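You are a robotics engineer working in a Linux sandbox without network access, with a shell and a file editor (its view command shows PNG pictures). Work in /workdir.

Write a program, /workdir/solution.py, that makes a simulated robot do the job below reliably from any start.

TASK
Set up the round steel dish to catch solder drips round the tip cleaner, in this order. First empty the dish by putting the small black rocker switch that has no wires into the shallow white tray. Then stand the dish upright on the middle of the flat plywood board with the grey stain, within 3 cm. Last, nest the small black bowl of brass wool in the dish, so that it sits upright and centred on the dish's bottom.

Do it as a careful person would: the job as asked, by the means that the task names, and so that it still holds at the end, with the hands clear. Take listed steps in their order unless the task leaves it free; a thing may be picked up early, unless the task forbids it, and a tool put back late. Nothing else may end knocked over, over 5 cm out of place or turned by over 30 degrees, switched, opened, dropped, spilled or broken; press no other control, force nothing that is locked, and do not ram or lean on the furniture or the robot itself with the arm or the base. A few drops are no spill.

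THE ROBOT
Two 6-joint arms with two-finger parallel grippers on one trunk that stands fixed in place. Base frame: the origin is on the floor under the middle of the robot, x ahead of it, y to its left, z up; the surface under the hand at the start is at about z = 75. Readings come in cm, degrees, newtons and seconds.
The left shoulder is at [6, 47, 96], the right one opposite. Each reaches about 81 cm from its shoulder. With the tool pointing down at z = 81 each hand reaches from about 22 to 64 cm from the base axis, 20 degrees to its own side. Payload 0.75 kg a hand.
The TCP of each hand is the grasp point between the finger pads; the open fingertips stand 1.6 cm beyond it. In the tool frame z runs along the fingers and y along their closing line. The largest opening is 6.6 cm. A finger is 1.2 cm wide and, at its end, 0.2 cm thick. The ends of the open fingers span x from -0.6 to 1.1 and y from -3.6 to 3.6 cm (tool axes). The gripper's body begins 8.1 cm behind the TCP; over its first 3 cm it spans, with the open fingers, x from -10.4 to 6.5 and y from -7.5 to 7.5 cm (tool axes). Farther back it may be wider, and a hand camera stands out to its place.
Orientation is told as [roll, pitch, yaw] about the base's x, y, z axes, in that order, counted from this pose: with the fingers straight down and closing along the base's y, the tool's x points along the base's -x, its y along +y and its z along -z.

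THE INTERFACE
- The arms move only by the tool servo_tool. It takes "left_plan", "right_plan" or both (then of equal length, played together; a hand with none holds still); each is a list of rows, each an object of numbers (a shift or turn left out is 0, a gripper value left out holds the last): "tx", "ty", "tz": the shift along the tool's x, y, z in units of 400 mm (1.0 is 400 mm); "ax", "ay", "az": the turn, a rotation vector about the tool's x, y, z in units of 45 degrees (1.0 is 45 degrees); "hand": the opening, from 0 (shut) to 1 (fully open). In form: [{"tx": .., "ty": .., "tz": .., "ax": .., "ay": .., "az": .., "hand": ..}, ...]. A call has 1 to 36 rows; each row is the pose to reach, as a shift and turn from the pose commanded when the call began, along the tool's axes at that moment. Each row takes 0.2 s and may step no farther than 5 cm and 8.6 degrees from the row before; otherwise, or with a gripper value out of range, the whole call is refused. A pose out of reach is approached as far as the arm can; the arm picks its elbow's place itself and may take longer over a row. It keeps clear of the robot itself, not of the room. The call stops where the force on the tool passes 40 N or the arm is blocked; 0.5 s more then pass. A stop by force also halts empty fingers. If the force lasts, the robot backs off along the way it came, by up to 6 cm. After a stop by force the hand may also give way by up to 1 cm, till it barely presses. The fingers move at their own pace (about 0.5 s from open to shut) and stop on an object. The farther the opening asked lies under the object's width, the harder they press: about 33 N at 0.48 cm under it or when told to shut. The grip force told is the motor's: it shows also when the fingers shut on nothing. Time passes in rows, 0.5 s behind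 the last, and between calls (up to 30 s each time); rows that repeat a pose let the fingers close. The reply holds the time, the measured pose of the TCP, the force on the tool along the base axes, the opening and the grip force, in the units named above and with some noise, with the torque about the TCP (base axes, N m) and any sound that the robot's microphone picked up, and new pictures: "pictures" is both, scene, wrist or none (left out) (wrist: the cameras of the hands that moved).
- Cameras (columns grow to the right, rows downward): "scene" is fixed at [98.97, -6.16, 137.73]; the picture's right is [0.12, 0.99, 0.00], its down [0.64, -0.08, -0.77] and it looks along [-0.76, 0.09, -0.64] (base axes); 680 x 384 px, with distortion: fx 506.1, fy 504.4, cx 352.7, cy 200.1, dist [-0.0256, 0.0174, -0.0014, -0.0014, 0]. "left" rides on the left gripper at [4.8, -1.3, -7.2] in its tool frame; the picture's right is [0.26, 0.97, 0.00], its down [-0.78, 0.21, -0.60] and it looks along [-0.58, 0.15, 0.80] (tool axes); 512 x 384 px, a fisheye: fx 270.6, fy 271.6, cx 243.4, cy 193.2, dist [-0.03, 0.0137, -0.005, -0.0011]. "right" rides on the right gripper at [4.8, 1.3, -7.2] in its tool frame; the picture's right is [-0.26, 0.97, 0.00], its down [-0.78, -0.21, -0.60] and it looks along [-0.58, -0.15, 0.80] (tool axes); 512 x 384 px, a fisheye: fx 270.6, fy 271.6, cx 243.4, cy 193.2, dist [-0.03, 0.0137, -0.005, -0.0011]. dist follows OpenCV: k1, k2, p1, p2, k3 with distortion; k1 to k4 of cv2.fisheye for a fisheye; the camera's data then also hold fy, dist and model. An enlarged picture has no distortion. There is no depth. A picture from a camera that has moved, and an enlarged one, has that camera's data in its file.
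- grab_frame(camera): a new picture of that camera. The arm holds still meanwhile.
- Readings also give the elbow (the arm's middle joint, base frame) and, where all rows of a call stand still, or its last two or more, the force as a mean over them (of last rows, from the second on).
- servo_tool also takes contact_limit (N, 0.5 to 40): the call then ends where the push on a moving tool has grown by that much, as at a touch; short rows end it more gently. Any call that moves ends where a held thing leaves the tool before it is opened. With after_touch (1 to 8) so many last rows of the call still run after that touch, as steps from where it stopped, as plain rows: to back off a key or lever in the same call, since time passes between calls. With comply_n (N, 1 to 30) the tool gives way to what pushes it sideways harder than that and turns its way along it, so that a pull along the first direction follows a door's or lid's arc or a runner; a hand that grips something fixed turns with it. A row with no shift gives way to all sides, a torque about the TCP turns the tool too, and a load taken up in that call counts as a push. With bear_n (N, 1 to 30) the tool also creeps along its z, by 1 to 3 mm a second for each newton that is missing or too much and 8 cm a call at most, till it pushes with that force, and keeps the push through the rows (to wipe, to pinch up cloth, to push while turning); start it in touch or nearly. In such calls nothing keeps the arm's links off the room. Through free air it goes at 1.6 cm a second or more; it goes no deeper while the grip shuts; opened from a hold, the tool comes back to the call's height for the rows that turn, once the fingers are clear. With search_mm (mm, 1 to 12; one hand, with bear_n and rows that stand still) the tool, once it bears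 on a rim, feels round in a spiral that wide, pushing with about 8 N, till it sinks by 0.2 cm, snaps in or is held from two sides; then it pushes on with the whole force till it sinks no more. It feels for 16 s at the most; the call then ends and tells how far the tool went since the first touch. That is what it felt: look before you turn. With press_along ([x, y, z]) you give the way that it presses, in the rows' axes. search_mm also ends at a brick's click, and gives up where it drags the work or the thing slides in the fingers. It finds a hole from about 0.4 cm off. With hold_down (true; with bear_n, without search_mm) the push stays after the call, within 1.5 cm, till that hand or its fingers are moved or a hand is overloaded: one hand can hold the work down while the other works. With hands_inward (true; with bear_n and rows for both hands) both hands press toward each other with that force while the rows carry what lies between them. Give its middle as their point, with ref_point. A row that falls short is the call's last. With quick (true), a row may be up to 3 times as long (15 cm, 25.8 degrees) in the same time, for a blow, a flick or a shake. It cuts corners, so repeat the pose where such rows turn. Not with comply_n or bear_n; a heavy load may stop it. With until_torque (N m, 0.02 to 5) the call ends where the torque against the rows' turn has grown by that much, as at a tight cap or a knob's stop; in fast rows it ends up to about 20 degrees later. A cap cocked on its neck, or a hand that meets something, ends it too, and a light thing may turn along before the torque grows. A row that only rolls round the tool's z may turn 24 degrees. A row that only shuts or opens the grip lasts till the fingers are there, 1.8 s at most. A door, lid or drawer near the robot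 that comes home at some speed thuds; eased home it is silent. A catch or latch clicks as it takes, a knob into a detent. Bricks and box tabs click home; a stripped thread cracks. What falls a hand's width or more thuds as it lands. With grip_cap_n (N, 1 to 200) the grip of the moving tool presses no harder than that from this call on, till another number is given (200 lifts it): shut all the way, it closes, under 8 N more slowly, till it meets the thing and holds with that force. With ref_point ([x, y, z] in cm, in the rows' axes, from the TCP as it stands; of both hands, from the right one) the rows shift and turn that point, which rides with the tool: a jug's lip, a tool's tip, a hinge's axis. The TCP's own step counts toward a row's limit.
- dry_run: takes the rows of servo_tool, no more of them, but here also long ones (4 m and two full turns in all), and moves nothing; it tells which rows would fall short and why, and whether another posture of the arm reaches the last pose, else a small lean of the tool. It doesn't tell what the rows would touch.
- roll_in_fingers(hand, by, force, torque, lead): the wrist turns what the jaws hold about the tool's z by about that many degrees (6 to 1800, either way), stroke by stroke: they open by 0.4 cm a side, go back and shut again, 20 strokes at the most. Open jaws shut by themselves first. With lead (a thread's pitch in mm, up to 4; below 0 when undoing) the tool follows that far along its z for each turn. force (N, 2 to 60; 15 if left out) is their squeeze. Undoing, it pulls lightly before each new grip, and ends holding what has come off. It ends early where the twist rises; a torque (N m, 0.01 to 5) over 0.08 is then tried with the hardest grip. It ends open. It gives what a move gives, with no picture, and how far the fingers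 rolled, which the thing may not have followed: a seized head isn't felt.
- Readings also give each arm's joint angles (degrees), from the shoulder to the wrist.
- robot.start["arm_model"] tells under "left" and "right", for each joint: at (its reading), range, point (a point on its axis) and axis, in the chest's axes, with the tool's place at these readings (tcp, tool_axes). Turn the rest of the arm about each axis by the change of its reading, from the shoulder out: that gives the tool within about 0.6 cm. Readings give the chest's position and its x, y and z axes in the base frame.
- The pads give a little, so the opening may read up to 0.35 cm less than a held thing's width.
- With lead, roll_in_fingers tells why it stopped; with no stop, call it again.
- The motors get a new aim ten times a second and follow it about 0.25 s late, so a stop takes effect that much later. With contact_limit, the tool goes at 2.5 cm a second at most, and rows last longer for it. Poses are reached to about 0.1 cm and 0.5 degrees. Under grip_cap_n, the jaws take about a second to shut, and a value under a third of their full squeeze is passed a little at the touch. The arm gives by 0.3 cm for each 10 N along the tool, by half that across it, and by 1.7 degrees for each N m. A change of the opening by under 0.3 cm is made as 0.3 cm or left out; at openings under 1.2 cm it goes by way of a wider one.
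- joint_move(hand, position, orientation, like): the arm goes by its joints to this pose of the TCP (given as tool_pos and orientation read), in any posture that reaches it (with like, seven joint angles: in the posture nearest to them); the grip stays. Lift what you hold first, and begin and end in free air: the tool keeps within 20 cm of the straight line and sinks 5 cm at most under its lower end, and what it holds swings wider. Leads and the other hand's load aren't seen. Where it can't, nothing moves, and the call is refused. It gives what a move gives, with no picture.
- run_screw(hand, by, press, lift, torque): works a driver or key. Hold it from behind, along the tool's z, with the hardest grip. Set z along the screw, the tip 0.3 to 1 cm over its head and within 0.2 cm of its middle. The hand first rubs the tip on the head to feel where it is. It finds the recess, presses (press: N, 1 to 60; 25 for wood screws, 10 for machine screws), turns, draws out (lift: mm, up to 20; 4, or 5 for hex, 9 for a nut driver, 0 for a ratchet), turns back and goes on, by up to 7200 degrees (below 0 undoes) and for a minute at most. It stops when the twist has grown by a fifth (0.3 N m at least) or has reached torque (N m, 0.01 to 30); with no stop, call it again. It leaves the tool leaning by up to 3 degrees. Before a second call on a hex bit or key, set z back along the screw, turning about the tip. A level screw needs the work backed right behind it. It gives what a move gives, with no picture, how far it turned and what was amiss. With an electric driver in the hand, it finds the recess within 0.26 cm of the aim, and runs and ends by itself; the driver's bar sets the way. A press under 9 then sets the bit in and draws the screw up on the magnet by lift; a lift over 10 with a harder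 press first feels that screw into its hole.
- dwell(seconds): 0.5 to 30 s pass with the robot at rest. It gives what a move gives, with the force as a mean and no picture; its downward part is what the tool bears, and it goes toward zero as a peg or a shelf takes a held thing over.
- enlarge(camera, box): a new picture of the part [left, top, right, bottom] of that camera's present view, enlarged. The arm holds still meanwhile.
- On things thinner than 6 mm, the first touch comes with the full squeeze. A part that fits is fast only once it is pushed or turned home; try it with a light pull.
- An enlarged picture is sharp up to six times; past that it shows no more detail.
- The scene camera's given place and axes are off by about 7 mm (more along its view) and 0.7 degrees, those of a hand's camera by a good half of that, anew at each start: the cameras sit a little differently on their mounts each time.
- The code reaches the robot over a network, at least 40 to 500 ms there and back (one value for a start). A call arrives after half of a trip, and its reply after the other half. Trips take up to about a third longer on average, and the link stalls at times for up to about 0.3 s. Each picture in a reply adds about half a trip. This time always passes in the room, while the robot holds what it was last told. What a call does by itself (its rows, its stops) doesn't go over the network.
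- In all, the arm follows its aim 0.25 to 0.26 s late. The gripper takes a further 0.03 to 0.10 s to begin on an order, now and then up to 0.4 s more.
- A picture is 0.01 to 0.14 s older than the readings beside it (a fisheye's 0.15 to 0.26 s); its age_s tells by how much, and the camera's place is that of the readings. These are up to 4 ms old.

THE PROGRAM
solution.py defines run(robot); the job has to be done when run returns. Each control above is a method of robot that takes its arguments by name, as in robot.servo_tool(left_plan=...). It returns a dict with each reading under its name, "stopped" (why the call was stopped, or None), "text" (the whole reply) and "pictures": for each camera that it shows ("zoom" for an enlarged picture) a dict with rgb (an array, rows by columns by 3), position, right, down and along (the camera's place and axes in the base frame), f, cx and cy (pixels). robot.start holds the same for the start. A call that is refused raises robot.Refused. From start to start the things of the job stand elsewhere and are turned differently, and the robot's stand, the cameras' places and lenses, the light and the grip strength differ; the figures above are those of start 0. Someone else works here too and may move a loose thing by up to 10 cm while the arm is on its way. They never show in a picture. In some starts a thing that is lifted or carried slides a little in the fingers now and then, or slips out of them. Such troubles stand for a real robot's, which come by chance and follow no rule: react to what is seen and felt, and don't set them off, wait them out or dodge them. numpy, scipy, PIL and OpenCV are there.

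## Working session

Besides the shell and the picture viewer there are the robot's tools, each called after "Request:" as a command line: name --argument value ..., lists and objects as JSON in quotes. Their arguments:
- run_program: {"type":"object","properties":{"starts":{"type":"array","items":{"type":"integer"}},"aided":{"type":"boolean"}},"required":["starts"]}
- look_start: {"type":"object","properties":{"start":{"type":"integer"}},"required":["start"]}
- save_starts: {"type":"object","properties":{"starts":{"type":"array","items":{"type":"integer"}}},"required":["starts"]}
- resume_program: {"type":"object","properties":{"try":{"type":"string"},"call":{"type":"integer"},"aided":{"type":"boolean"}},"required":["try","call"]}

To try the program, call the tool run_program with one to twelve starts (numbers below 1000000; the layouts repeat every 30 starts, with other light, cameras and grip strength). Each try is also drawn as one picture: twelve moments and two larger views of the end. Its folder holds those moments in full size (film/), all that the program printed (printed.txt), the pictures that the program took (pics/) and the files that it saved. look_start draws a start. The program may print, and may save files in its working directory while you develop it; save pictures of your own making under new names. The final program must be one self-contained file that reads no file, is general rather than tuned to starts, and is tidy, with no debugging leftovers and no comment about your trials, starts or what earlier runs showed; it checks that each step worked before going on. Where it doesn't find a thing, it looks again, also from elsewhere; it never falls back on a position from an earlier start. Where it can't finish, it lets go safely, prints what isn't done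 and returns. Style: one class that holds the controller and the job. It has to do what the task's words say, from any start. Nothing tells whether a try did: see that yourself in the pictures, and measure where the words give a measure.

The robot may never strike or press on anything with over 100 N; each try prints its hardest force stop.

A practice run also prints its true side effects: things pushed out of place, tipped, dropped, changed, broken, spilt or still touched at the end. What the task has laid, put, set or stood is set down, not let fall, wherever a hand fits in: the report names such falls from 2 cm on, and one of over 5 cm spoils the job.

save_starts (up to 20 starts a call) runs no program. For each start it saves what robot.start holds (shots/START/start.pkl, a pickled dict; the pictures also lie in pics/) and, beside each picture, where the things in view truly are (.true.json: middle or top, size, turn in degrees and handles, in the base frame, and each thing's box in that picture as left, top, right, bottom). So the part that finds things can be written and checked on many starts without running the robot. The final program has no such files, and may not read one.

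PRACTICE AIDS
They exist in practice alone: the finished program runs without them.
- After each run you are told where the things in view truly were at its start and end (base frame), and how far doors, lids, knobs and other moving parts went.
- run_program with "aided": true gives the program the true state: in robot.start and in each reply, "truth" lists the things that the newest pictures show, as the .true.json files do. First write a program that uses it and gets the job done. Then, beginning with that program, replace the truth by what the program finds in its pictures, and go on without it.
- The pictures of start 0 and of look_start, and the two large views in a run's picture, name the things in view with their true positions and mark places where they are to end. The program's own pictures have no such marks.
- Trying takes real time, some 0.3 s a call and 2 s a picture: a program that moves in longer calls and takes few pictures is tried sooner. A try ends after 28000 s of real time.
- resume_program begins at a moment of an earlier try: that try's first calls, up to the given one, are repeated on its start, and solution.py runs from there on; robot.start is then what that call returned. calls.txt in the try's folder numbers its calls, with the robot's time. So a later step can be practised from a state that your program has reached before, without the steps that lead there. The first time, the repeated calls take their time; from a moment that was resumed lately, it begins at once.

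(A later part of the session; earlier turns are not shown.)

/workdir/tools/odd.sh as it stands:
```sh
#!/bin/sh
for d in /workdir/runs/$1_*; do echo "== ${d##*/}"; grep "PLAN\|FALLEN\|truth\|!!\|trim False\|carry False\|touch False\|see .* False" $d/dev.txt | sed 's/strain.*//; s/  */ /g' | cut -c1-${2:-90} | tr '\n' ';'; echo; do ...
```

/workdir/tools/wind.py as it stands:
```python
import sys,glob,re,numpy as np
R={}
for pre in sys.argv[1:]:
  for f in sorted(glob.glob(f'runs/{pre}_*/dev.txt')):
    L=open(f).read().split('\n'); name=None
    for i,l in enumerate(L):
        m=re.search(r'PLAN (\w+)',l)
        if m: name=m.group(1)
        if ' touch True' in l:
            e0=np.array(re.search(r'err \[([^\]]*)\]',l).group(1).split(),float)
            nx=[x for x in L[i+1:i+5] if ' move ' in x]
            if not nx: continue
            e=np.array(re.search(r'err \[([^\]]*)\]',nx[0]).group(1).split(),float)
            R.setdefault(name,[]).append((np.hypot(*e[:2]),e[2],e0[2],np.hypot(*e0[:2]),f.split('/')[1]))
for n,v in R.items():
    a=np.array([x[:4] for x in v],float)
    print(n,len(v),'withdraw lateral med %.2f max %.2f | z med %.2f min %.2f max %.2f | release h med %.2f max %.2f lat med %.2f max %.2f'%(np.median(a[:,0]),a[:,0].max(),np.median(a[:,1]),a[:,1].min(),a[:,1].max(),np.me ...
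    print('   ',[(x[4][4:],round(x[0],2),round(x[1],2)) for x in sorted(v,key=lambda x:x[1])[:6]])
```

Request:
run_program --starts '[58,28,88,118,73,103,78,108,25,66,75,96]' --aided true

```text
start 58: the program ran to its end; ended at 212 s after 128 calls; force stops 0; side effects: none; picture: runs/042_start58/film.png
truly, at the start (base frame, cm): spare rocker switch middle [58.0, 5.0, 76.5], turned -90.0 degrees; sleeve tray top [42.8, 15.7, 75.4], turned -25.0 degrees; steel dish middle [58.0, 5.0, 77.0], turned -90.0 degrees; plywood offcut middle [38.1, -7.1, 75.9], turned 64.0 degrees; brass wool tip cleaner middle [57.3, -15.4, 76.4], turned -37.0 degrees; sleeve tray middle [42.8, 15.7, 75.8], turned -25.0 degrees; spare switch rocker middle [58.0, 5.0, 77.6], turned to -8.0 degrees (shut -8.0, open 8.0); wooden stick middle [36.0, 36.0, 75.2], turned -76.0 degrees
truly, at the end (base frame, cm): spare rocker switch middle [42.8, 16.1, 76.5], turned 174.0 degrees; sleeve tray top [42.8, 15.7, 75.4], turned -25.0 degrees; steel dish middle [37.8, -7.1, 78.8], turned -86.0 degrees; plywood offcut middle [38.1, -7.1, 75.9], turned 64.0 degrees; brass wool tip cleaner middle [37.9, -7.0, 78.6], turned -22.0 degrees; wooden stick middle [36.0, 36.0, 75.2], turned -76.0 degrees; spare switch rocker middle [42.8, 16.1, 77.6], turned to -8.0 degrees (shut -8.0, open 8.0); sleeve tray middle [42.8, 15.7, 75.8], turned -25.0 degrees; pliers handle middle [41.8, 49.0, 75.5], turned to 41.0 degrees (shut 0.0, open 44.0); hinged desk lid middle [50.0, -53.0, 72.9], turned to -0.0 degrees (shut 0.0, open 80.0); soldering iron rest middle [60.0, 42.9, 77.7], turned -86.0 degrees
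truly, parts that move: spare switch rocker turns from -8 (shut) to 8 (open) degrees: -8 at the start, -8 to -8 on the way, -8 at the end; pliers handle turns from 0 (shut) to 44 (open) degrees: 41 at the start, 41 to 41 on the way, 41 at the end; wired switch rocker turns from -8 (shut) to 8 (open) degrees: -8 at the start, -8 to -8 on the way, -8 at the end; hinged desk lid turns from 0 (shut) to 80 (open) degrees: -0 at the start, -0 to -0 on the way, -0 at the end
switch to tray: done
dish to board: done
bowl to dish: done
TRUE dish-board 0.30 bowl-dish 0.14 switch-tray 0.40 tilts [0, 0, 0] calls 128 pics 48

start 28: the program ran to its end; ended at 210 s after 133 calls; force stops 0; side effects: none; picture: runs/042_start28/film.png
truly, at the start (base frame, cm): spare rocker switch middle [58.0, 5.0, 76.5], turned -90.0 degrees; sleeve tray top [42.8, 15.7, 75.4], turned -25.0 degrees; steel dish middle [58.0, 5.0, 77.0], turned -90.0 degrees; plywood offcut middle [38.1, -7.1, 75.9], turned 64.0 degrees; brass wool tip cleaner middle [57.3, -15.4, 76.4], turned -37.0 degrees; sleeve tray middle [42.8, 15.7, 75.8], turned -25.0 degrees; wooden stick middle [36.0, 36.0, 75.2], turned -76.0 degrees; spare switch rocker middle [58.0, 5.0, 77.6], turned to -8.0 degrees (shut -8.0, open 8.0)
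truly, at the end (base frame, cm): spare rocker switch middle [42.1, 15.3, 76.5], turned -6.0 degrees; sleeve tray top [42.8, 15.7, 75.4], turned -25.0 degrees; steel dish middle [38.1, -7.1, 78.8], turned -134.0 degrees; plywood offcut middle [38.1, -7.1, 75.9], turned 64.0 degrees; brass wool tip cleaner middle [38.4, -7.0, 78.6], turned -29.0 degrees; wooden stick middle [36.0, 36.0, 75.2], turned -76.0 degrees; spare switch rocker middle [42.1, 15.3, 77.6], turned to -8.0 degrees (shut -8.0, open 8.0); sleeve tray middle [42.8, 15.7, 75.8], turned -25.0 degrees; pliers handle middle [41.8, 49.0, 75.5], turned to 41.0 degrees (shut 0.0, open 44.0); flat-nose pliers middle [42.4, 55.1, 75.6], turned -90.0 degrees; wired switch rocker middle [29.2, 62.1, 76.5], turned to -8.0 degrees (shut -8.0, open 8.0); wired rocker switch middle [29.8, 62.8, 75.9], turned -36.0 degrees; hinged desk lid middle [50.0, -53.0, 72.9], turned to -0.0 degrees (shut 0.0, open 80.0); soldering iron rest middle [60.0, 42.9, 77.7], turned -86.0 degrees; switch wire middle [33.5, 65.6, 75.5]
truly, parts that move: spare switch rocker turns from -8 (shut) to 8 (open) degrees: -8 at the start, -8 to -8 on the way, -8 at the end; pliers handle turns from 0 (shut) to 44 (open) degrees: 41 at the start, 41 to 41 on the way, 41 at the end; wired switch rocker turns from -8 (shut) to 8 (open) degrees: -8 at the start, -8 to -8 on the way, -8 at the end; hinged desk lid turns from 0 (shut) to 80 (open) degrees: -0 at the start, -0 to -0 on the way, -0 at the end
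switch to tray: done
dish to board: done
bowl to dish: done
TRUE dish-board 0.00 bowl-dish 0.32 switch-tray 0.81 tilts [0, 0, 0] calls 133 pics 48

start 88: the program ran to its end; ended at 292 s after 143 calls; force stops 0; side effects: none; picture: runs/042_start88/film.png
truly, at the start (base frame, cm): spare rocker switch middle [58.0, 5.0, 76.5], turned -90.0 degrees; sleeve tray top [42.8, 15.7, 75.4], turned -25.0 degrees; steel dish middle [58.0, 5.0, 77.0], turned -90.0 degrees; plywood offcut middle [38.1, -7.1, 75.9], turned 64.0 degrees; brass wool tip cleaner middle [57.3, -15.4, 76.4], turned -37.0 degrees; sleeve tray middle [42.8, 15.7, 75.8], turned -25.0 degrees; wooden stick middle [36.0, 36.0, 75.2], turned -76.0 degrees; spare switch rocker middle [58.0, 5.0, 77.6], turned to -8.0 degrees (shut -8.0, open 8.0)
truly, at the end (base frame, cm): spare rocker switch middle [43.2, 16.2, 76.5], turned 175.0 degrees; sleeve tray top [42.8, 15.7, 75.4], turned -25.0 degrees; steel dish middle [37.8, -7.3, 78.8], turned -87.0 degrees; plywood offcut middle [38.1, -7.1, 75.9], turned 64.0 degrees; brass wool tip cleaner middle [37.9, -7.3, 78.6], turned -26.0 degrees; wooden stick middle [36.0, 36.0, 75.2], turned -76.0 degrees; spare switch rocker middle [43.2, 16.2, 77.6], turned to -8.0 degrees (shut -8.0, open 8.0); sleeve tray middle [42.8, 15.7, 75.8], turned -25.0 degrees; pliers handle middle [41.8, 49.0, 75.5], turned to 41.0 degrees (shut 0.0, open 44.0); flat-nose pliers middle [42.4, 55.1, 75.6], turned -90.0 degrees; wired rocker switch middle [29.8, 62.8, 75.9], turned -36.0 degrees; hinged desk lid middle [50.0, -53.0, 72.9], turned to -0.0 degrees (shut 0.0, open 80.0); soldering iron rest middle [60.0, 43.0, 77.7], turned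 -86.0 degrees
truly, parts that move: spare switch rocker turns from -8 (shut) to 8 (open) degrees: -8 at the start, -8 to -8 on the way, -8 at the end; pliers handle turns from 0 (shut) to 44 (open) degrees: 41 at the start, 41 to 41 on the way, 41 at the end; wired switch rocker turns from -8 (shut) to 8 (open) degrees: -8 at the start, -8 to -8 on the way, -8 at the end; hinged desk lid turns from 0 (shut) to 80 (open) degrees: -0 at the start, -0 to -0 on the way, -0 at the end; lid stay tube turns from -5 (shut) to 60 (open) degrees: -0.1 at the start, -0.1 to -0.1 on the way, -0.1 at the end
switch to tray: done
dish to board: done
bowl to dish: done
TRUE dish-board 0.36 bowl-dish 0.10 switch-tray 0.64 tilts [0, 0, 0] calls 143 pics 50

start 118: the program ran to its end; ended at 209 s after 131 calls; force stops 0; side effects: none; picture: runs/042_start118/film.png
truly, at the start (base frame, cm): spare rocker switch middle [58.0, 5.0, 76.5], turned -90.0 degrees; sleeve tray top [42.8, 15.7, 75.4], turned -25.0 degrees; steel dish middle [58.0, 5.0, 77.0], turned -90.0 degrees; plywood offcut middle [38.1, -7.1, 75.9], turned 64.0 degrees; brass wool tip cleaner middle [57.3, -15.4, 76.4], turned -37.0 degrees; sleeve tray middle [42.8, 15.7, 75.8], turned -25.0 degrees; wooden stick middle [36.0, 36.0, 75.2], turned -76.0 degrees; spare switch rocker middle [58.0, 5.0, 77.6], turned to -8.0 degrees (shut -8.0, open 8.0); pliers handle middle [41.8, 49.0, 75.5], turned to 41.0 degrees (shut 0.0, open 44.0); tape measure middle [71.0, 8.0, 78.3], turned -80.0 degrees; soldering iron rest middle [60.0, 42.9, 77.7], turned -86.0 degrees; light bar middle [70.5, 34.5, 75.5], turned -90.0 degrees; wax tin middle [71.0, -3.0, 76.0], turned -90.0 degrees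; flat-nose pliers middle [42.4, 55.1, 75.6], turned -90.0 degrees
truly, at the end (base frame, cm): spare rocker switch middle [42.4, 15.0, 76.5], turned -7.0 degrees; sleeve tray top [42.9, 15.6, 75.4], turned -25.0 degrees; steel dish middle [38.0, -7.6, 78.8], turned -81.0 degrees; plywood offcut middle [38.1, -7.1, 75.9], turned 64.0 degrees; brass wool tip cleaner middle [38.1, -7.4, 78.6], turned -13.0 degrees; wooden stick middle [36.0, 36.0, 75.2], turned -76.0 degrees; spare switch rocker middle [42.4, 15.0, 77.6], turned to -8.0 degrees (shut -8.0, open 8.0); sleeve tray middle [42.9, 15.6, 75.8], turned -25.0 degrees; pliers handle middle [41.8, 49.0, 75.5], turned to 41.0 degrees (shut 0.0, open 44.0); flat-nose pliers middle [42.4, 55.1, 75.6], turned -90.0 degrees; wired switch rocker middle [29.2, 62.1, 76.5], turned to -8.0 degrees (shut -8.0, open 8.0); wired rocker switch middle [29.8, 62.8, 75.9], turned -36.0 degrees; hinged desk lid middle [50.0, -53.0, 72.9], turned to -0.0 degrees (shut 0.0, open 80.0); soldering iron rest middle [60.0, 42.9, 77.7], turned -86.0 degrees
truly, parts that move: spare switch rocker turns from -8 (shut) to 8 (open) degrees: -8 at the start, -8 to -8 on the way, -8 at the end; pliers handle turns from 0 (shut) to 44 (open) degrees: 41 at the start, 41 to 41 on the way, 41 at the end; wired switch rocker turns from -8 (shut) to 8 (open) degrees: -8 at the start, -8 to -8 on the way, -8 at the end; hinged desk lid turns from 0 (shut) to 80 (open) degrees: -0 at the start, -0 to -0 on the way, -0 at the end; lid stay tube turns from -5 (shut) to 60 (open) degrees: -0.1 at the start, -0.1 to -0.1 on the way, -0.1 at the end
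switch to tray: done
dish to board: done
bowl to dish: done
TRUE dish-board 0.51 bowl-dish 0.22 switch-tray 0.78 tilts [0, 0, 0] calls 131 pics 48

start 73: the program ran to its end; ended at 454 s after 245 calls; force stops 0; side effects: none; picture: runs/042_start73/film.png
truly, at the start (base frame, cm): spare rocker switch middle [58.0, 5.0, 76.5], turned -90.0 degrees; sleeve tray top [40.6, 18.3, 75.4], turned 3.0 degrees; steel dish middle [58.0, 5.0, 77.0], turned -90.0 degrees; plywood offcut middle [38.8, -6.9, 75.9], turned -176.0 degrees; brass wool tip cleaner middle [60.1, -9.8, 76.4], turned -156.0 degrees; sleeve tray middle [40.6, 18.3, 75.8], turned 3.0 degrees; spare switch rocker middle [58.0, 5.0, 77.6], turned to -8.0 degrees (shut -8.0, open 8.0); wooden stick middle [36.0, 36.0, 75.2], turned -76.0 degrees; tape measure middle [71.0, 8.0, 78.3], turned -80.0 degrees; pliers handle middle [41.8, 49.0, 75.5], turned to 41.0 degrees (shut 0.0, open 44.0); soldering iron rest middle [60.0, 42.9, 77.7], turned -86.0 degrees; sponge middle [71.0, -14.0, 76.6]; wax tin middle [71.0, -3.0, 76.0], turned -90.0 degrees; light bar middle [70.5, 34.5, 75.5], turned -90.0 degrees
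truly, at the end (base frame, cm): spare rocker switch middle [40.5, 17.5, 76.5], turned -6.0 degrees; sleeve tray top [40.6, 18.3, 75.4], turned 3.0 degrees; steel dish middle [38.8, -7.1, 78.8], turned -123.0 degrees; plywood offcut middle [38.8, -6.9, 75.9], turned -176.0 degrees; brass wool tip cleaner middle [38.7, -7.3, 78.6], turned 81.0 degrees; wooden stick middle [36.0, 36.0, 75.2], turned -76.0 degrees; spare switch rocker middle [40.5, 17.5, 77.6], turned to -8.0 degrees (shut -8.0, open 8.0); sleeve tray middle [40.6, 18.3, 75.8], turned 3.0 degrees; pliers handle middle [41.8, 49.0, 75.5], turned to 41.0 degrees (shut 0.0, open 44.0); flat-nose pliers middle [42.4, 55.1, 75.6], turned -90.0 degrees; wired rocker switch middle [29.8, 62.8, 75.9], turned -36.0 degrees; hinged desk lid middle [50.0, -53.0, 72.9], turned to -0.0 degrees (shut 0.0, open 80.0); switch wire middle [33.5, 65.6, 75.5]
truly, parts that move: spare switch rocker turns from -8 (shut) to 8 (open) degrees: -8 at the start, -8 to -8 on the way, -8 at the end; pliers handle turns from 0 (shut) to 44 (open) degrees: 41 at the start, 41 to 41 on the way, 41 at the end; wired switch rocker turns from -8 (shut) to 8 (open) degrees: -8 at the start, -8 to -8 on the way, -8 at the end; hinged desk lid turns from 0 (shut) to 80 (open) degrees: -0 at the start, -0 to -0 on the way, -0 at the end
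   !! [112] stopped stopped in row 17 (right hand): the held thing left the tool; the commanded pose is now the measured one
switch to tray: done
dish to board: done
bowl to dish: done
TRUE dish-board 0.20 bowl-dish 0.22 switch-tray 0.81 tilts [0, 0, 0] calls 245 pics 84

start 103: the program ran to its end; ended at 233 s after 126 calls; force stops 0; side effects: none; picture: runs/042_start103/film.png
truly, at the start (base frame, cm): spare rocker switch middle [58.0, 5.0, 76.5], turned -90.0 degrees; sleeve tray top [40.6, 18.3, 75.4], turned 3.0 degrees; steel dish middle [58.0, 5.0, 77.0], turned -90.0 degrees; plywood offcut middle [38.8, -6.9, 75.9], turned -176.0 degrees; brass wool tip cleaner middle [60.1, -9.8, 76.4], turned -156.0 degrees; sleeve tray middle [40.6, 18.3, 75.8], turned 3.0 degrees; spare switch rocker middle [58.0, 5.0, 77.6], turned to -8.0 degrees (shut -8.0, open 8.0); wooden stick middle [36.0, 36.0, 75.2], turned -76.0 degrees
truly, at the end (base frame, cm): spare rocker switch middle [40.6, 17.9, 76.5], turned -8.0 degrees; sleeve tray top [40.8, 18.1, 75.4], turned 3.0 degrees; steel dish middle [38.8, -7.1, 78.8], turned -124.0 degrees; plywood offcut middle [38.8, -6.9, 75.9], turned -176.0 degrees; brass wool tip cleaner middle [38.9, -6.7, 78.6], turned -146.0 degrees; wooden stick middle [36.0, 36.0, 75.2], turned -76.0 degrees; spare switch rocker middle [40.6, 17.9, 77.6], turned to -8.0 degrees (shut -8.0, open 8.0); sleeve tray middle [40.8, 18.1, 75.8], turned 3.0 degrees; pliers handle middle [41.8, 49.0, 75.5], turned to 41.0 degrees (shut 0.0, open 44.0); flat-nose pliers middle [42.4, 55.1, 75.6], turned -90.0 degrees; wired switch rocker middle [29.2, 62.1, 76.5], turned to -8.0 degrees (shut -8.0, open 8.0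); wired rocker switch middle [29.8, 62.8, 75.9], turned -36.0 degrees; hinged desk lid middle [50.0, -53.0, 72.9], turned to -0.0 degrees (shut 0.0, open 80.0); switch wire middle [33.5, 65.6, 75.5]; soldering iron rest middle [60.0, 43.0, 77.7], turned -86.0 degrees; lamp return wire middle [33.3, 66.1, 75.4]
truly, parts that move: spare switch rocker turns from -8 (shut) to 8 (open) degrees: -8 at the start, -8 to -8 on the way, -8 at the end; pliers handle turns from 0 (shut) to 44 (open) degrees: 41 at the start, 41 to 41 on the way, 41 at the end; wired switch rocker turns from -8 (shut) to 8 (open) degrees: -8 at the start, -8 to -8 on the way, -8 at the end; hinged desk lid turns from 0 (shut) to 80 (open) degrees: -0 at the start, -0 to -0 on the way, -0 at the end
switch to tray: done
dish to board: done
bowl to dish: done
TRUE dish-board 0.20 bowl-dish 0.41 switch-tray 0.28 tilts [0, 0, 0] calls 126 pics 47

start 78: the program ran to its end; ended at 222 s after 132 calls; force stops 0; side effects: none; picture: runs/042_start78/film.png
truly, at the start (base frame, cm): spare rocker switch middle [53.0, 5.0, 76.5], turned -90.0 degrees; sleeve tray top [30.0, 15.4, 75.4], turned 119.0 degrees; steel dish middle [53.0, 5.0, 77.0], turned -90.0 degrees; plywood offcut middle [35.3, -9.9, 75.9], turned -76.0 degrees; brass wool tip cleaner middle [55.4, -16.2, 76.4], turned -102.0 degrees; sleeve tray middle [30.0, 15.4, 75.8], turned 119.0 degrees; spare switch rocker middle [53.0, 5.0, 77.6], turned to -8.0 degrees (shut -8.0, open 8.0); wooden stick middle [31.0, 36.0, 75.2], turned -76.0 degrees; sponge middle [66.0, -14.0, 76.6]; wax tin middle [66.0, -3.0, 76.0], turned -90.0 degrees; tape measure middle [66.0, 8.0, 78.3], turned -80.0 degrees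; pliers handle middle [36.8, 49.0, 75.5], turned to 41.0 degrees (shut 0.0, open 44.0); hinged desk lid middle [45.0, -53.0, 72.9], turned to -0.0 degrees (shut 0.0, open 80.0); soldering iron rest middle [55.0, 43.0, 77.7], turned -86.0 degrees
truly, at the end (base frame, cm): spare rocker switch middle [29.9, 15.8, 76.5], turned -114.0 degrees; sleeve tray top [30.0, 15.4, 75.4], turned 119.0 degrees; steel dish middle [35.3, -10.2, 78.8], turned -109.0 degrees; plywood offcut middle [35.3, -9.9, 75.9], turned -76.0 degrees; brass wool tip cleaner middle [35.5, -10.1, 78.6], turned -91.0 degrees; wooden stick middle [31.0, 36.0, 75.2], turned -76.0 degrees; spare switch rocker middle [29.9, 15.8, 77.6], turned to -8.0 degrees (shut -8.0, open 8.0); sleeve tray middle [30.0, 15.4, 75.8], turned 119.0 degrees; pliers handle middle [36.8, 49.0, 75.5], turned to 41.0 degrees (shut 0.0, open 44.0); flat-nose pliers middle [37.4, 55.1, 75.6], turned -90.0 degrees; soldering iron rest middle [55.0, 43.0, 77.7], turned -86.0 degrees; wired rocker switch middle [24.8, 62.8, 75.9], turned -36.0 degrees; hinged desk lid middle [45.0, -53.0, 72.9], turned to -0.0 degrees (shut 0.0, open 80.0); switch wire middle [28.5, 65.6, 75.5]; lamp return wire middle [28.3, 66.1, 75.4]; threaded heat-shrink sleeve middle [30.9, 66.1, 75.7], turned -147.0 degrees
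truly, parts that move: spare switch rocker turns from -8 (shut) to 8 (open) degrees: -8 at the start, -8 to -8 on the way, -8 at the end; pliers handle turns from 0 (shut) to 44 (open) degrees: 41 at the start, 41 to 41 on the way, 41 at the end; hinged desk lid turns from 0 (shut) to 80 (open) degrees: -0 at the start, -0 to -0 on the way, -0 at the end; wired switch rocker turns from -8 (shut) to 8 (open) degrees: -8 at the start, -8 to -8 on the way, -8 at the end; lid stay tube turns from -5 (shut) to 60 (open) degrees: -0.1 at the start, -0.1 to -0.1 on the way, -0.1 at the end
switch to tray: done
dish to board: done
bowl to dish: done
TRUE dish-board 0.30 bowl-dish 0.22 switch-tray 0.41 tilts [0, 0, 0] calls 132 pics 47

start 108: the program ran to its end; ended at 218 s after 135 calls; force stops 0; side effects: none; picture: runs/042_start108/film.png
truly, at the start (base frame, cm): spare rocker switch middle [53.0, 5.0, 76.5], turned -90.0 degrees; sleeve tray top [30.0, 15.4, 75.4], turned 119.0 degrees; steel dish middle [53.0, 5.0, 77.0], turned -90.0 degrees; plywood offcut middle [35.3, -9.9, 75.9], turned -76.0 degrees; brass wool tip cleaner middle [55.4, -16.2, 76.4], turned -102.0 degrees; sleeve tray middle [30.0, 15.4, 75.8], turned 119.0 degrees; spare switch rocker middle [53.0, 5.0, 77.6], turned to -8.0 degrees (shut -8.0, open 8.0); wooden stick middle [31.0, 36.0, 75.2], turned -76.0 degrees; sponge middle [66.0, -14.0, 76.6]; tape measure middle [66.0, 8.0, 78.3], turned -80.0 degrees; wax tin middle [66.0, -3.0, 76.0], turned -90.0 degrees; pliers handle middle [36.8, 49.0, 75.5], turned to 41.0 degrees (shut 0.0, open 44.0)
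truly, at the end (base frame, cm): spare rocker switch middle [29.7, 16.0, 76.5], turned -114.0 degrees; sleeve tray top [30.0, 15.4, 75.4], turned 119.0 degrees; steel dish middle [35.2, -10.0, 78.8], turned -109.0 degrees; plywood offcut middle [35.3, -9.9, 75.9], turned -76.0 degrees; brass wool tip cleaner middle [35.2, -9.9, 78.6], turned -87.0 degrees; wooden stick middle [31.0, 36.0, 75.2], turned -76.0 degrees; spare switch rocker middle [29.7, 16.0, 77.6], turned to -8.0 degrees (shut -8.0, open 8.0); sleeve tray middle [30.0, 15.4, 75.8], turned 119.0 degrees; pliers handle middle [36.8, 49.0, 75.5], turned to 41.0 degrees (shut 0.0, open 44.0); flat-nose pliers middle [37.4, 55.1, 75.6], turned -90.0 degrees; soldering iron rest middle [55.0, 43.0, 77.7], turned -86.0 degrees; wired rocker switch middle [24.8, 62.8, 75.9], turned -36.0 degrees; hinged desk lid middle [45.0, -53.0, 72.9], turned to -0.0 degrees (shut 0.0, open 80.0)
truly, parts that move: spare switch rocker turns from -8 (shut) to 8 (open) degrees: -8 at the start, -8 to -8 on the way, -8 at the end; pliers handle turns from 0 (shut) to 44 (open) degrees: 41 at the start, 41 to 41 on the way, 41 at the end; wired switch rocker turns from -8 (shut) to 8 (open) degrees: -8 at the start, -8 to -8 on the way, -8 at the end; hinged desk lid turns from 0 (shut) to 80 (open) degrees: -0 at the start, -0 to -0 on the way, -0 at the end
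switch to tray: done
dish to board: done
bowl to dish: done
TRUE dish-board 0.14 bowl-dish 0.10 switch-tray 0.67 tilts [0, 0, 0] calls 135 pics 47

start 25: the program ran to its end; ended at 241 s after 140 calls; force stops 0; side effects: none; picture: runs/042_start25/film.png
truly, at the start (base frame, cm): spare rocker switch middle [53.0, 0.0, 76.5], turned -90.0 degrees; sleeve tray top [36.6, 14.4, 75.4], turned 31.0 degrees; steel dish middle [53.0, 0.0, 77.0], turned -90.0 degrees; plywood offcut middle [34.2, -10.7, 75.9], turned -107.0 degrees; brass wool tip cleaner middle [54.7, -14.4, 76.4], turned -2.0 degrees; sleeve tray middle [36.6, 14.4, 75.8], turned 31.0 degrees; spare switch rocker middle [53.0, 0.0, 77.6], turned to -8.0 degrees (shut -8.0, open 8.0); wooden stick middle [31.0, 31.0, 75.2], turned -76.0 degrees; tape measure middle [66.0, 3.0, 78.3], turned -80.0 degrees; pliers handle middle [36.8, 44.0, 75.5], turned to 41.0 degrees (shut 0.0, open 44.0); soldering iron rest middle [55.0, 37.9, 77.7], turned -86.0 degrees; wax tin middle [66.0, -8.0, 76.0], turned -90.0 degrees; light bar middle [65.5, 29.5, 75.5], turned -90.0 degrees
truly, at the end (base frame, cm): spare rocker switch middle [36.2, 13.7, 76.5], turned 5.0 degrees; sleeve tray top [36.7, 14.4, 75.4], turned 31.0 degrees; steel dish middle [34.4, -10.7, 78.8], turned -88.0 degrees; plywood offcut middle [34.2, -10.7, 75.9], turned -107.0 degrees; brass wool tip cleaner middle [34.4, -10.5, 78.6], turned 11.0 degrees; wooden stick middle [31.0, 31.0, 75.2], turned -76.0 degrees; spare switch rocker middle [36.2, 13.7, 77.6], turned to -8.0 degrees (shut -8.0, open 8.0); pliers handle middle [36.8, 44.0, 75.5], turned to 41.0 degrees (shut 0.0, open 44.0); sleeve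 tray middle [36.7, 14.4, 75.8], turned 31.0 degrees; flat-nose pliers middle [37.4, 50.1, 75.6], turned -90.0 degrees; wired rocker switch middle [24.8, 57.8, 75.9], turned -36.0 degrees; soldering iron rest middle [55.0, 37.9, 77.7], turned -86.0 degrees; hinged desk lid middle [45.0, -58.0, 72.9], turned to -0.0 degrees (shut 0.0, open 80.0)
truly, parts that move: spare switch rocker turns from -8 (shut) to 8 (open) degrees: -8 at the start, -8 to -8 on the way, -8 at the end; pliers handle turns from 0 (shut) to 44 (open) degrees: 41 at the start, 41 to 41 on the way, 41 at the end; wired switch rocker turns from -8 (shut) to 8 (open) degrees: -8 at the start, -8 to -8 on the way, -8 at the end; hinged desk lid turns from 0 (shut) to 80 (open) degrees: -0 at the start, -0 to -0 on the way, -0 at the end; lid stay tube turns from -5 (shut) to 60 (open) degrees: -0.1 at the start, -0.1 to -0.1 on the way, -0.1 at the end
switch to tray: done
dish to board: done
bowl to dish: done
TRUE dish-board 0.20 bowl-dish 0.20 switch-tray 0.86 tilts [0, 0, 0] calls 140 pics 47

start 66: the program ran to its end; ended at 256 s after 153 calls; force stops 0; side effects: none; picture: runs/042_start66/film.png
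truly, at the start (base frame, cm): spare rocker switch middle [53.0, 0.0, 76.5], turned -90.0 degrees; sleeve tray top [36.3, 8.2, 75.4], turned -9.0 degrees; steel dish middle [53.0, 0.0, 77.0], turned -90.0 degrees; plywood offcut middle [34.0, -11.5, 75.9], turned -108.0 degrees; brass wool tip cleaner middle [54.8, -21.6, 76.4], turned -160.0 degrees; sleeve tray middle [36.3, 8.2, 75.8], turned -9.0 degrees; spare switch rocker middle [53.0, 0.0, 77.6], turned to -8.0 degrees (shut -8.0, open 8.0); wooden stick middle [31.0, 31.0, 75.2], turned -76.0 degrees; tape measure middle [66.0, 3.0, 78.3], turned -80.0 degrees; sponge middle [66.0, -19.0, 76.6]; pliers handle middle [36.8, 44.0, 75.5], turned to 41.0 degrees (shut 0.0, open 44.0); soldering iron rest middle [55.0, 38.0, 77.7], turned -86.0 degrees
truly, at the end (base frame, cm): spare rocker switch middle [36.3, 8.1, 76.5], turned -78.0 degrees; sleeve tray top [36.3, 8.2, 75.4], turned -9.0 degrees; steel dish middle [34.1, -11.5, 78.8], turned 23.0 degrees; plywood offcut middle [34.0, -11.5, 75.9], turned -108.0 degrees; brass wool tip cleaner middle [34.1, -11.5, 78.6], turned -135.0 degrees; wooden stick middle [31.0, 31.0, 75.2], turned -76.0 degrees; pliers handle middle [36.8, 44.0, 75.5], turned to 41.0 degrees (shut 0.0, open 44.0); spare switch rocker middle [36.3, 8.1, 77.6], turned to -8.0 degrees (shut -8.0, open 8.0); flat-nose pliers middle [37.4, 50.1, 75.6], turned -90.0 degrees; sleeve tray middle [36.3, 8.2, 75.8], turned -9.0 degrees; wired rocker switch middle [24.8, 57.8, 75.9], turned -36.0 degrees; soldering iron rest middle [55.0, 38.0, 77.7], turned -86.0 degrees; hinged desk lid middle [45.0, -58.0, 72.9], turned to -0.0 degrees (shut 0.0, open 80.0)
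truly, parts that move: spare switch rocker turns from -8 (shut) to 8 (open) degrees: -8 at the start, -8 to -8 on the way, -8 at the end; pliers handle turns from 0 (shut) to 44 (open) degrees: 41 at the start, 41 to 41 on the way, 41 at the end; wired switch rocker turns from -8 (shut) to 8 (open) degrees: -8 at the start, -8 to -8 on the way, -8 at the end; lid stay tube turns from -5 (shut) to 60 (open) degrees: -0.1 at the start, -0.1 to -0.1 on the way, -0.1 at the end; hinged desk lid turns from 0 (shut) to 80 (open) degrees: -0 at the start, -0 to -0 on the way, -0 at the end
switch to tray: done
dish to board: done
bowl to dish: done
TRUE dish-board 0.10 bowl-dish 0.00 switch-tray 0.10 tilts [0, 0, 0] calls 153 pics 55

start 75: the program ran to its end; ended at 306 s after 161 calls; force stops 0; side effects: none; picture: runs/042_start75/film.png
truly, at the start (base frame, cm): spare rocker switch middle [58.0, 10.0, 76.5], turned -90.0 degrees; sleeve tray top [43.3, 20.4, 75.4], turned 98.0 degrees; steel dish middle [58.0, 10.0, 77.0], turned -90.0 degrees; plywood offcut middle [38.3, -3.8, 75.9], turned -6.0 degrees; brass wool tip cleaner middle [58.9, -11.4, 76.4], turned 167.0 degrees; sleeve tray middle [43.3, 20.4, 75.8], turned 98.0 degrees; wooden stick middle [36.0, 41.0, 75.2], turned -76.0 degrees; spare switch rocker middle [58.0, 10.0, 77.6], turned to -8.0 degrees (shut -8.0, open 8.0); tape measure middle [71.0, 13.0, 78.3], turned -80.0 degrees; pliers handle middle [41.8, 54.0, 75.5], turned to 41.0 degrees (shut 0.0, open 44.0); soldering iron rest middle [60.0, 48.0, 77.7], turned -86.0 degrees; light bar middle [70.5, 39.5, 75.5], turned -90.0 degrees; wax tin middle [71.0, 2.0, 76.0], turned -90.0 degrees; flat-nose pliers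 middle [42.4, 60.1, 75.6], turned -90.0 degrees
truly, at the end (base frame, cm): spare rocker switch middle [42.8, 20.4, 76.5], turned -78.0 degrees; sleeve tray top [43.3, 20.4, 75.4], turned 98.0 degrees; steel dish middle [38.3, -3.9, 78.8], turned -154.0 degrees; plywood offcut middle [38.3, -3.8, 75.9], turned -6.0 degrees; brass wool tip cleaner middle [38.3, -3.7, 78.6], turned 176.0 degrees; wooden stick middle [36.0, 41.0, 75.2], turned -76.0 degrees; spare switch rocker middle [42.8, 20.4, 77.6], turned to -8.0 degrees (shut -8.0, open 8.0); sleeve tray middle [43.3, 20.4, 75.8], turned 98.0 degrees; pliers handle middle [41.8, 54.0, 75.5], turned to 41.0 degrees (shut 0.0, open 44.0); hinged desk lid middle [50.0, -48.0, 72.9], turned to -0.0 degrees (shut 0.0, open 80.0)
truly, parts that move: spare switch rocker turns from -8 (shut) to 8 (open) degrees: -8 at the start, -8 to -8 on the way, -8 at the end; pliers handle turns from 0 (shut) to 44 (open) degrees: 41 at the start, 41 to 41 on the way, 41 at the end; wired switch rocker turns from -8 (shut) to 8 (open) degrees: -8 at the start, -8 to -8 on the way, -8 at the end; hinged desk lid turns from 0 (shut) to 80 (open) degrees: -0 at the start, -0 to -0 on the way, -0 at the end; lid stay tube turns from -5 (shut) to 60 (open) degrees: -0.1 at the start, -0.1 to -0.1 on the way, -0.1 at the end
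switch to tray: done
dish to board: done
bowl to dish: done
TRUE dish-board 0.10 bowl-dish 0.20 switch-tray 0.50 tilts [0, 0, 0] calls 161 pics 54

start 96: the program ran to its end; ended at 319 s after 182 calls; force stops 0; side effects: none; picture: runs/042_start96/film.png
truly, at the start (base frame, cm): spare rocker switch middle [53.0, 0.0, 76.5], turned -90.0 degrees; sleeve tray top [36.3, 8.2, 75.4], turned -9.0 degrees; steel dish middle [53.0, 0.0, 77.0], turned -90.0 degrees; plywood offcut middle [34.0, -11.5, 75.9], turned -108.0 degrees; brass wool tip cleaner middle [54.8, -21.6, 76.4], turned -160.0 degrees; sleeve tray middle [36.3, 8.2, 75.8], turned -9.0 degrees; spare switch rocker middle [53.0, 0.0, 77.6], turned to -8.0 degrees (shut -8.0, open 8.0); wooden stick middle [31.0, 31.0, 75.2], turned -76.0 degrees; sponge middle [66.0, -19.0, 76.6]
truly, at the end (base frame, cm): spare rocker switch middle [36.3, 8.0, 76.5], turned -78.0 degrees; sleeve tray top [36.3, 8.2, 75.4], turned -9.0 degrees; steel dish middle [33.7, -11.3, 78.8], turned 12.0 degrees; plywood offcut middle [34.0, -11.5, 75.9], turned -108.0 degrees; brass wool tip cleaner middle [33.9, -11.4, 78.6], turned -146.0 degrees; wooden stick middle [31.0, 31.0, 75.2], turned -76.0 degrees; pliers handle middle [36.8, 44.0, 75.5], turned to 41.0 degrees (shut 0.0, open 44.0); spare switch rocker middle [36.3, 8.0, 77.6], turned to -8.0 degrees (shut -8.0, open 8.0); flat-nose pliers middle [37.4, 50.1, 75.6], turned -90.0 degrees; sleeve tray middle [36.3, 8.2, 75.8], turned -9.0 degrees; soldering iron rest middle [55.0, 37.9, 77.7], turned -86.0 degrees; hinged desk lid middle [45.0, -58.0, 72.9], turned to -0.0 degrees (shut 0.0, open 80.0)
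truly, parts that move: spare switch rocker turns from -8 (shut) to 8 (open) degrees: -8 at the start, -8 to -8 on the way, -8 at the end; pliers handle turns from 0 (shut) to 44 (open) degrees: 41 at the start, 41 to 41 on the way, 41 at the end; wired switch rocker turns from -8 (shut) to 8 (open) degrees: -8 at the start, -8 to -8 on the way, -8 at the end; lid stay tube turns from -5 (shut) to 60 (open) degrees: -0.1 at the start, -0.1 to -0.1 on the way, -0.1 at the end; hinged desk lid turns from 0 (shut) to 80 (open) degrees: -0 at the start, -0 to -0 on the way, -0 at the end
   !! [120] stopped stopped in row 7 (right hand): the held thing left the tool; the commanded pose is now the measured one
switch to tray: done
dish to board: done
bowl to dish: done
TRUE dish-board 0.36 bowl-dish 0.22 switch-tray 0.20 tilts [0, 0, 0] calls 182 pics 63
```

```bash
cd /workdir; python3 tools/wind.py 042; sh tools/odd.sh 042 | grep -A1 "start73\|start96\|start75\|start88\|start66\|start103"; grep -h " touch " runs/042_*/dev.txt | sed 's/err.*//' | cut -c1-90 | paste - - - | column -t -s$'\t' | cut -c1-220
```

```text
switch 12 withdraw lateral med 0.28 max 0.49 | z med -0.18 min -0.38 max 0.57 | release h med 0.20 max 0.79 lat med 0.20 max 0.36
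    [('start103', np.float64(0.29), np.float64(-0.38)), ('start73', np.float64(0.33), np.float64(-0.33)), ('start108', np.float64(0.39), np.float64(-0.31)), ('start58', np.float64(0.26), np.float64(-0.23)), ('start78', np.float64(0.27), np.float64(-0.21)), ('start118', np.float64(0.22), np.float64(-0.19))]
dish 12 withdraw lateral med 0.15 max 0.59 | z med 0.03 min -0.18 max 2.50 | release h med 0.28 max 0.67 lat med 0.14 max 0.34
    [('start103', np.float64(0.16), np.float64(-0.18)), ('start88', np.float64(0.06), np.float64(-0.16)), ('start78', np.float64(0.05), np.float64(-0.12)), ('start58', np.float64(0.12), np.float64(-0.09)), ('start118', np.float64(0.08), np.float64(0.01)), ('start66', np.float64(0.16), np.float64(0.01))]
bowl 14 withdraw lateral med 0.15 max 0.38 | z med -0.08 min -0.40 max 0.24 | release h med 0.20 max 0.29 lat med 0.16 max 0.28
    [('start25', np.float64(0.21), np.float64(-0.4)), ('start75', np.float64(0.15), np.float64(-0.27)), ('start78', np.float64(0.2), np.float64(-0.25)), ('start66', np.float64(0.37), np.float64(-0.19)), ('start103', np.float64(0.1), np.float64(-0.17)), ('start96', np.float64(0.38), np.float64(-0.14))]
== 042_start103
 [29|12] PLAN switch left q 0 lean 28 ; ## truth switch [40.4, 17.7, 79.1] -> [40.6, 17.9, 76.5] tilt 0; ## truth tray [40.6, 18.3, 75.8] -> [40.8, 18.1, 75.8] tilt 0; [56|22] PLAN dish left q 0 lean 19 ; ## truth dish [38.7, -6.7, 80.1] -> [38.8, -7.1, 78.8] tilt 0; [87|33] PLAN bowl right q 0 lean 24 ; ## truth bowl [39.1, -6.9, 83.6] -> [38.9, -6.7, 78.6] tilt 0;
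--
== 042_start66
 [29|12] PLAN switch right q 0 lean 28 ; [47|19] PLAN switch right q 0 lean 28 ; ## truth switch [36.5, 7.4, 79.0] -> [36.3, 8.1, 76.5] tilt 0; [80|29] PLAN dish right q 0 lean 19 ; ## truth dish [34.2, -11.6, 80.4] -> [34.1, -11.5, 78.8] tilt 0; [117|41] PLAN bowl right q 0 lean 4 ; ## truth bowl [34.5, -11.5, 83.4] -> [34.1, -11.5, 78.6] tilt 0;
== 042_start73
 [29|12] PLAN switch left q 0 lean 28 ; ## truth switch [40.3, 17.2, 79.3] -> [40.5, 17.5, 76.5] tilt 0; [59|22] PLAN dish left q 0 lean 19 ; ## truth dish [38.8, -7.0, 80.3] -> [38.8, -7.1, 78.8] tilt 0; [88|33] PLAN bowl right q 0 lean 24 ; [114|39] carry False [39. -7.15 80.8 ] err [ 7.92 -0.76 5.54 0.59 -0.52 -6. ] q [44. 33. ; ## truth bowl [60.1, -9.9, 78.4] -> [58.3, -7.6, 76.4] tilt 180; [122|43] FALLEN True [58.65 -7.43 77.85] tilt 179 [-0. 0.01] off [0.35 0.19 0.05] true ti; [122|43] PLAN bowl right q 2 lean 28 ; ## truth bowl [41.3, 6.9, 80.6] -> [40.5, 7.3, 78.0] tilt 90; [152|52] see right bowl False 0.00/1.00; [162|56] FALLEN True [39.25 7.18 77.86] tilt 90 [1. 0.08] off [ 0.15 -0.01 -0.14] true ti; [162|56] PLAN bowl left q 1 lean 2 ; ## truth bowl [40.6, 6.8, 80.3] -> [40.7, 7.0, 76.4] tilt 0; [207|70] FALLEN True [41.45 7.15 75.54] tilt 0 [0. 0.] off [0.75 0.15 0.54] true tilt 0 4; [207|70] PLAN bowl left q 0 lean 20 ; ## truth bowl [39.1, -7.3, 83.3] -> [38.7, -7.3, 78.6] tilt 0;
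== 042_start75
 [29|12] PLAN switch left q 0 lean 20 ; [50|15] trim False 6 err [-0.13 0.14 -0.42 0.45 -0.16 0.28] q [35. 58. 53. 2. 48. 2.] F [; [55|18] PLAN switch left q 0 lean 20 ; ## truth switch [43.0, 20.6, 79.1] -> [42.8, 20.4, 76.5] tilt 0; [92|28] PLAN dish left q 0 lean 12 ; ## truth dish [38.5, -3.5, 79.5] -> [38.3, -3.9, 78.8] tilt 0; [124|40] PLAN bowl right q 0 lean 20 ; ## truth bowl [38.6, -4.0, 83.4] -> [38.3, -3.7, 78.6] tilt 0;
--
== 042_start88
 [29|12] PLAN switch left q 0 lean 28 ; ## truth switch [42.7, 16.2, 78.8] -> [43.2, 16.2, 76.5] tilt 0; [67|22] PLAN dish left q 0 lean 16 ; ## truth dish [37.8, -6.8, 80.3] -> [37.8, -7.3, 78.8] tilt 0; [108|36] FALLEN True [ 57.1 -14.98 76. ] tilt 0 [-0. -0.] off [-0.2 0.42 1. ] true tilt 0; [108|36] PLAN bowl right q 0 lean 12 ; ## truth bowl [38.4, -7.2, 84.0] -> [37.9, -7.3, 78.6] tilt 0;
== 042_start96
 [29|12] PLAN switch right q 0 lean 28 ; ## truth switch [36.4, 7.9, 78.8] -> [36.3, 8.0, 76.5] tilt 0; [63|22] PLAN dish right q 0 lean 19 ; ## truth dish [33.6, -11.7, 79.6] -> [33.7, -11.3, 78.8] tilt 0; [103|35] PLAN bowl right q 0 lean 4 ; [123|39] carry False [ 54.96 -21.68 78.18] err [-0.83 -0.55 7.27 -0.47 0.39 -0.07] q [29.; ## truth bowl [54.8, -21.6, 76.4] -> [54.5, -21.7, 76.4] tilt 0; [131|43] FALLEN True [ 54.43 -22.02 75.28] tilt 0 [-0. -0.] off [-0.07 -0.32 0.28] true t; [131|43] PLAN bowl right q 0 lean 4 ; ## truth bowl [54.5, -21.7, 76.4] -> [44.6, -20.3, 76.4] tilt 0; [138|45] see right bowl False 0.00/1.00 0.16/0.62; [147|49] FALLEN True [ 44.61 -20.42 75.24] tilt 0 [ 0. -0.] off [ 0.01 -0.12 0.24] true t; [147|49] PLAN bowl right q 0 lean 0 ; ## truth bowl [34.0, -11.2, 83.4] -> [33.9, -11.4, 78.6] tilt 0;bash: column: command not found
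```

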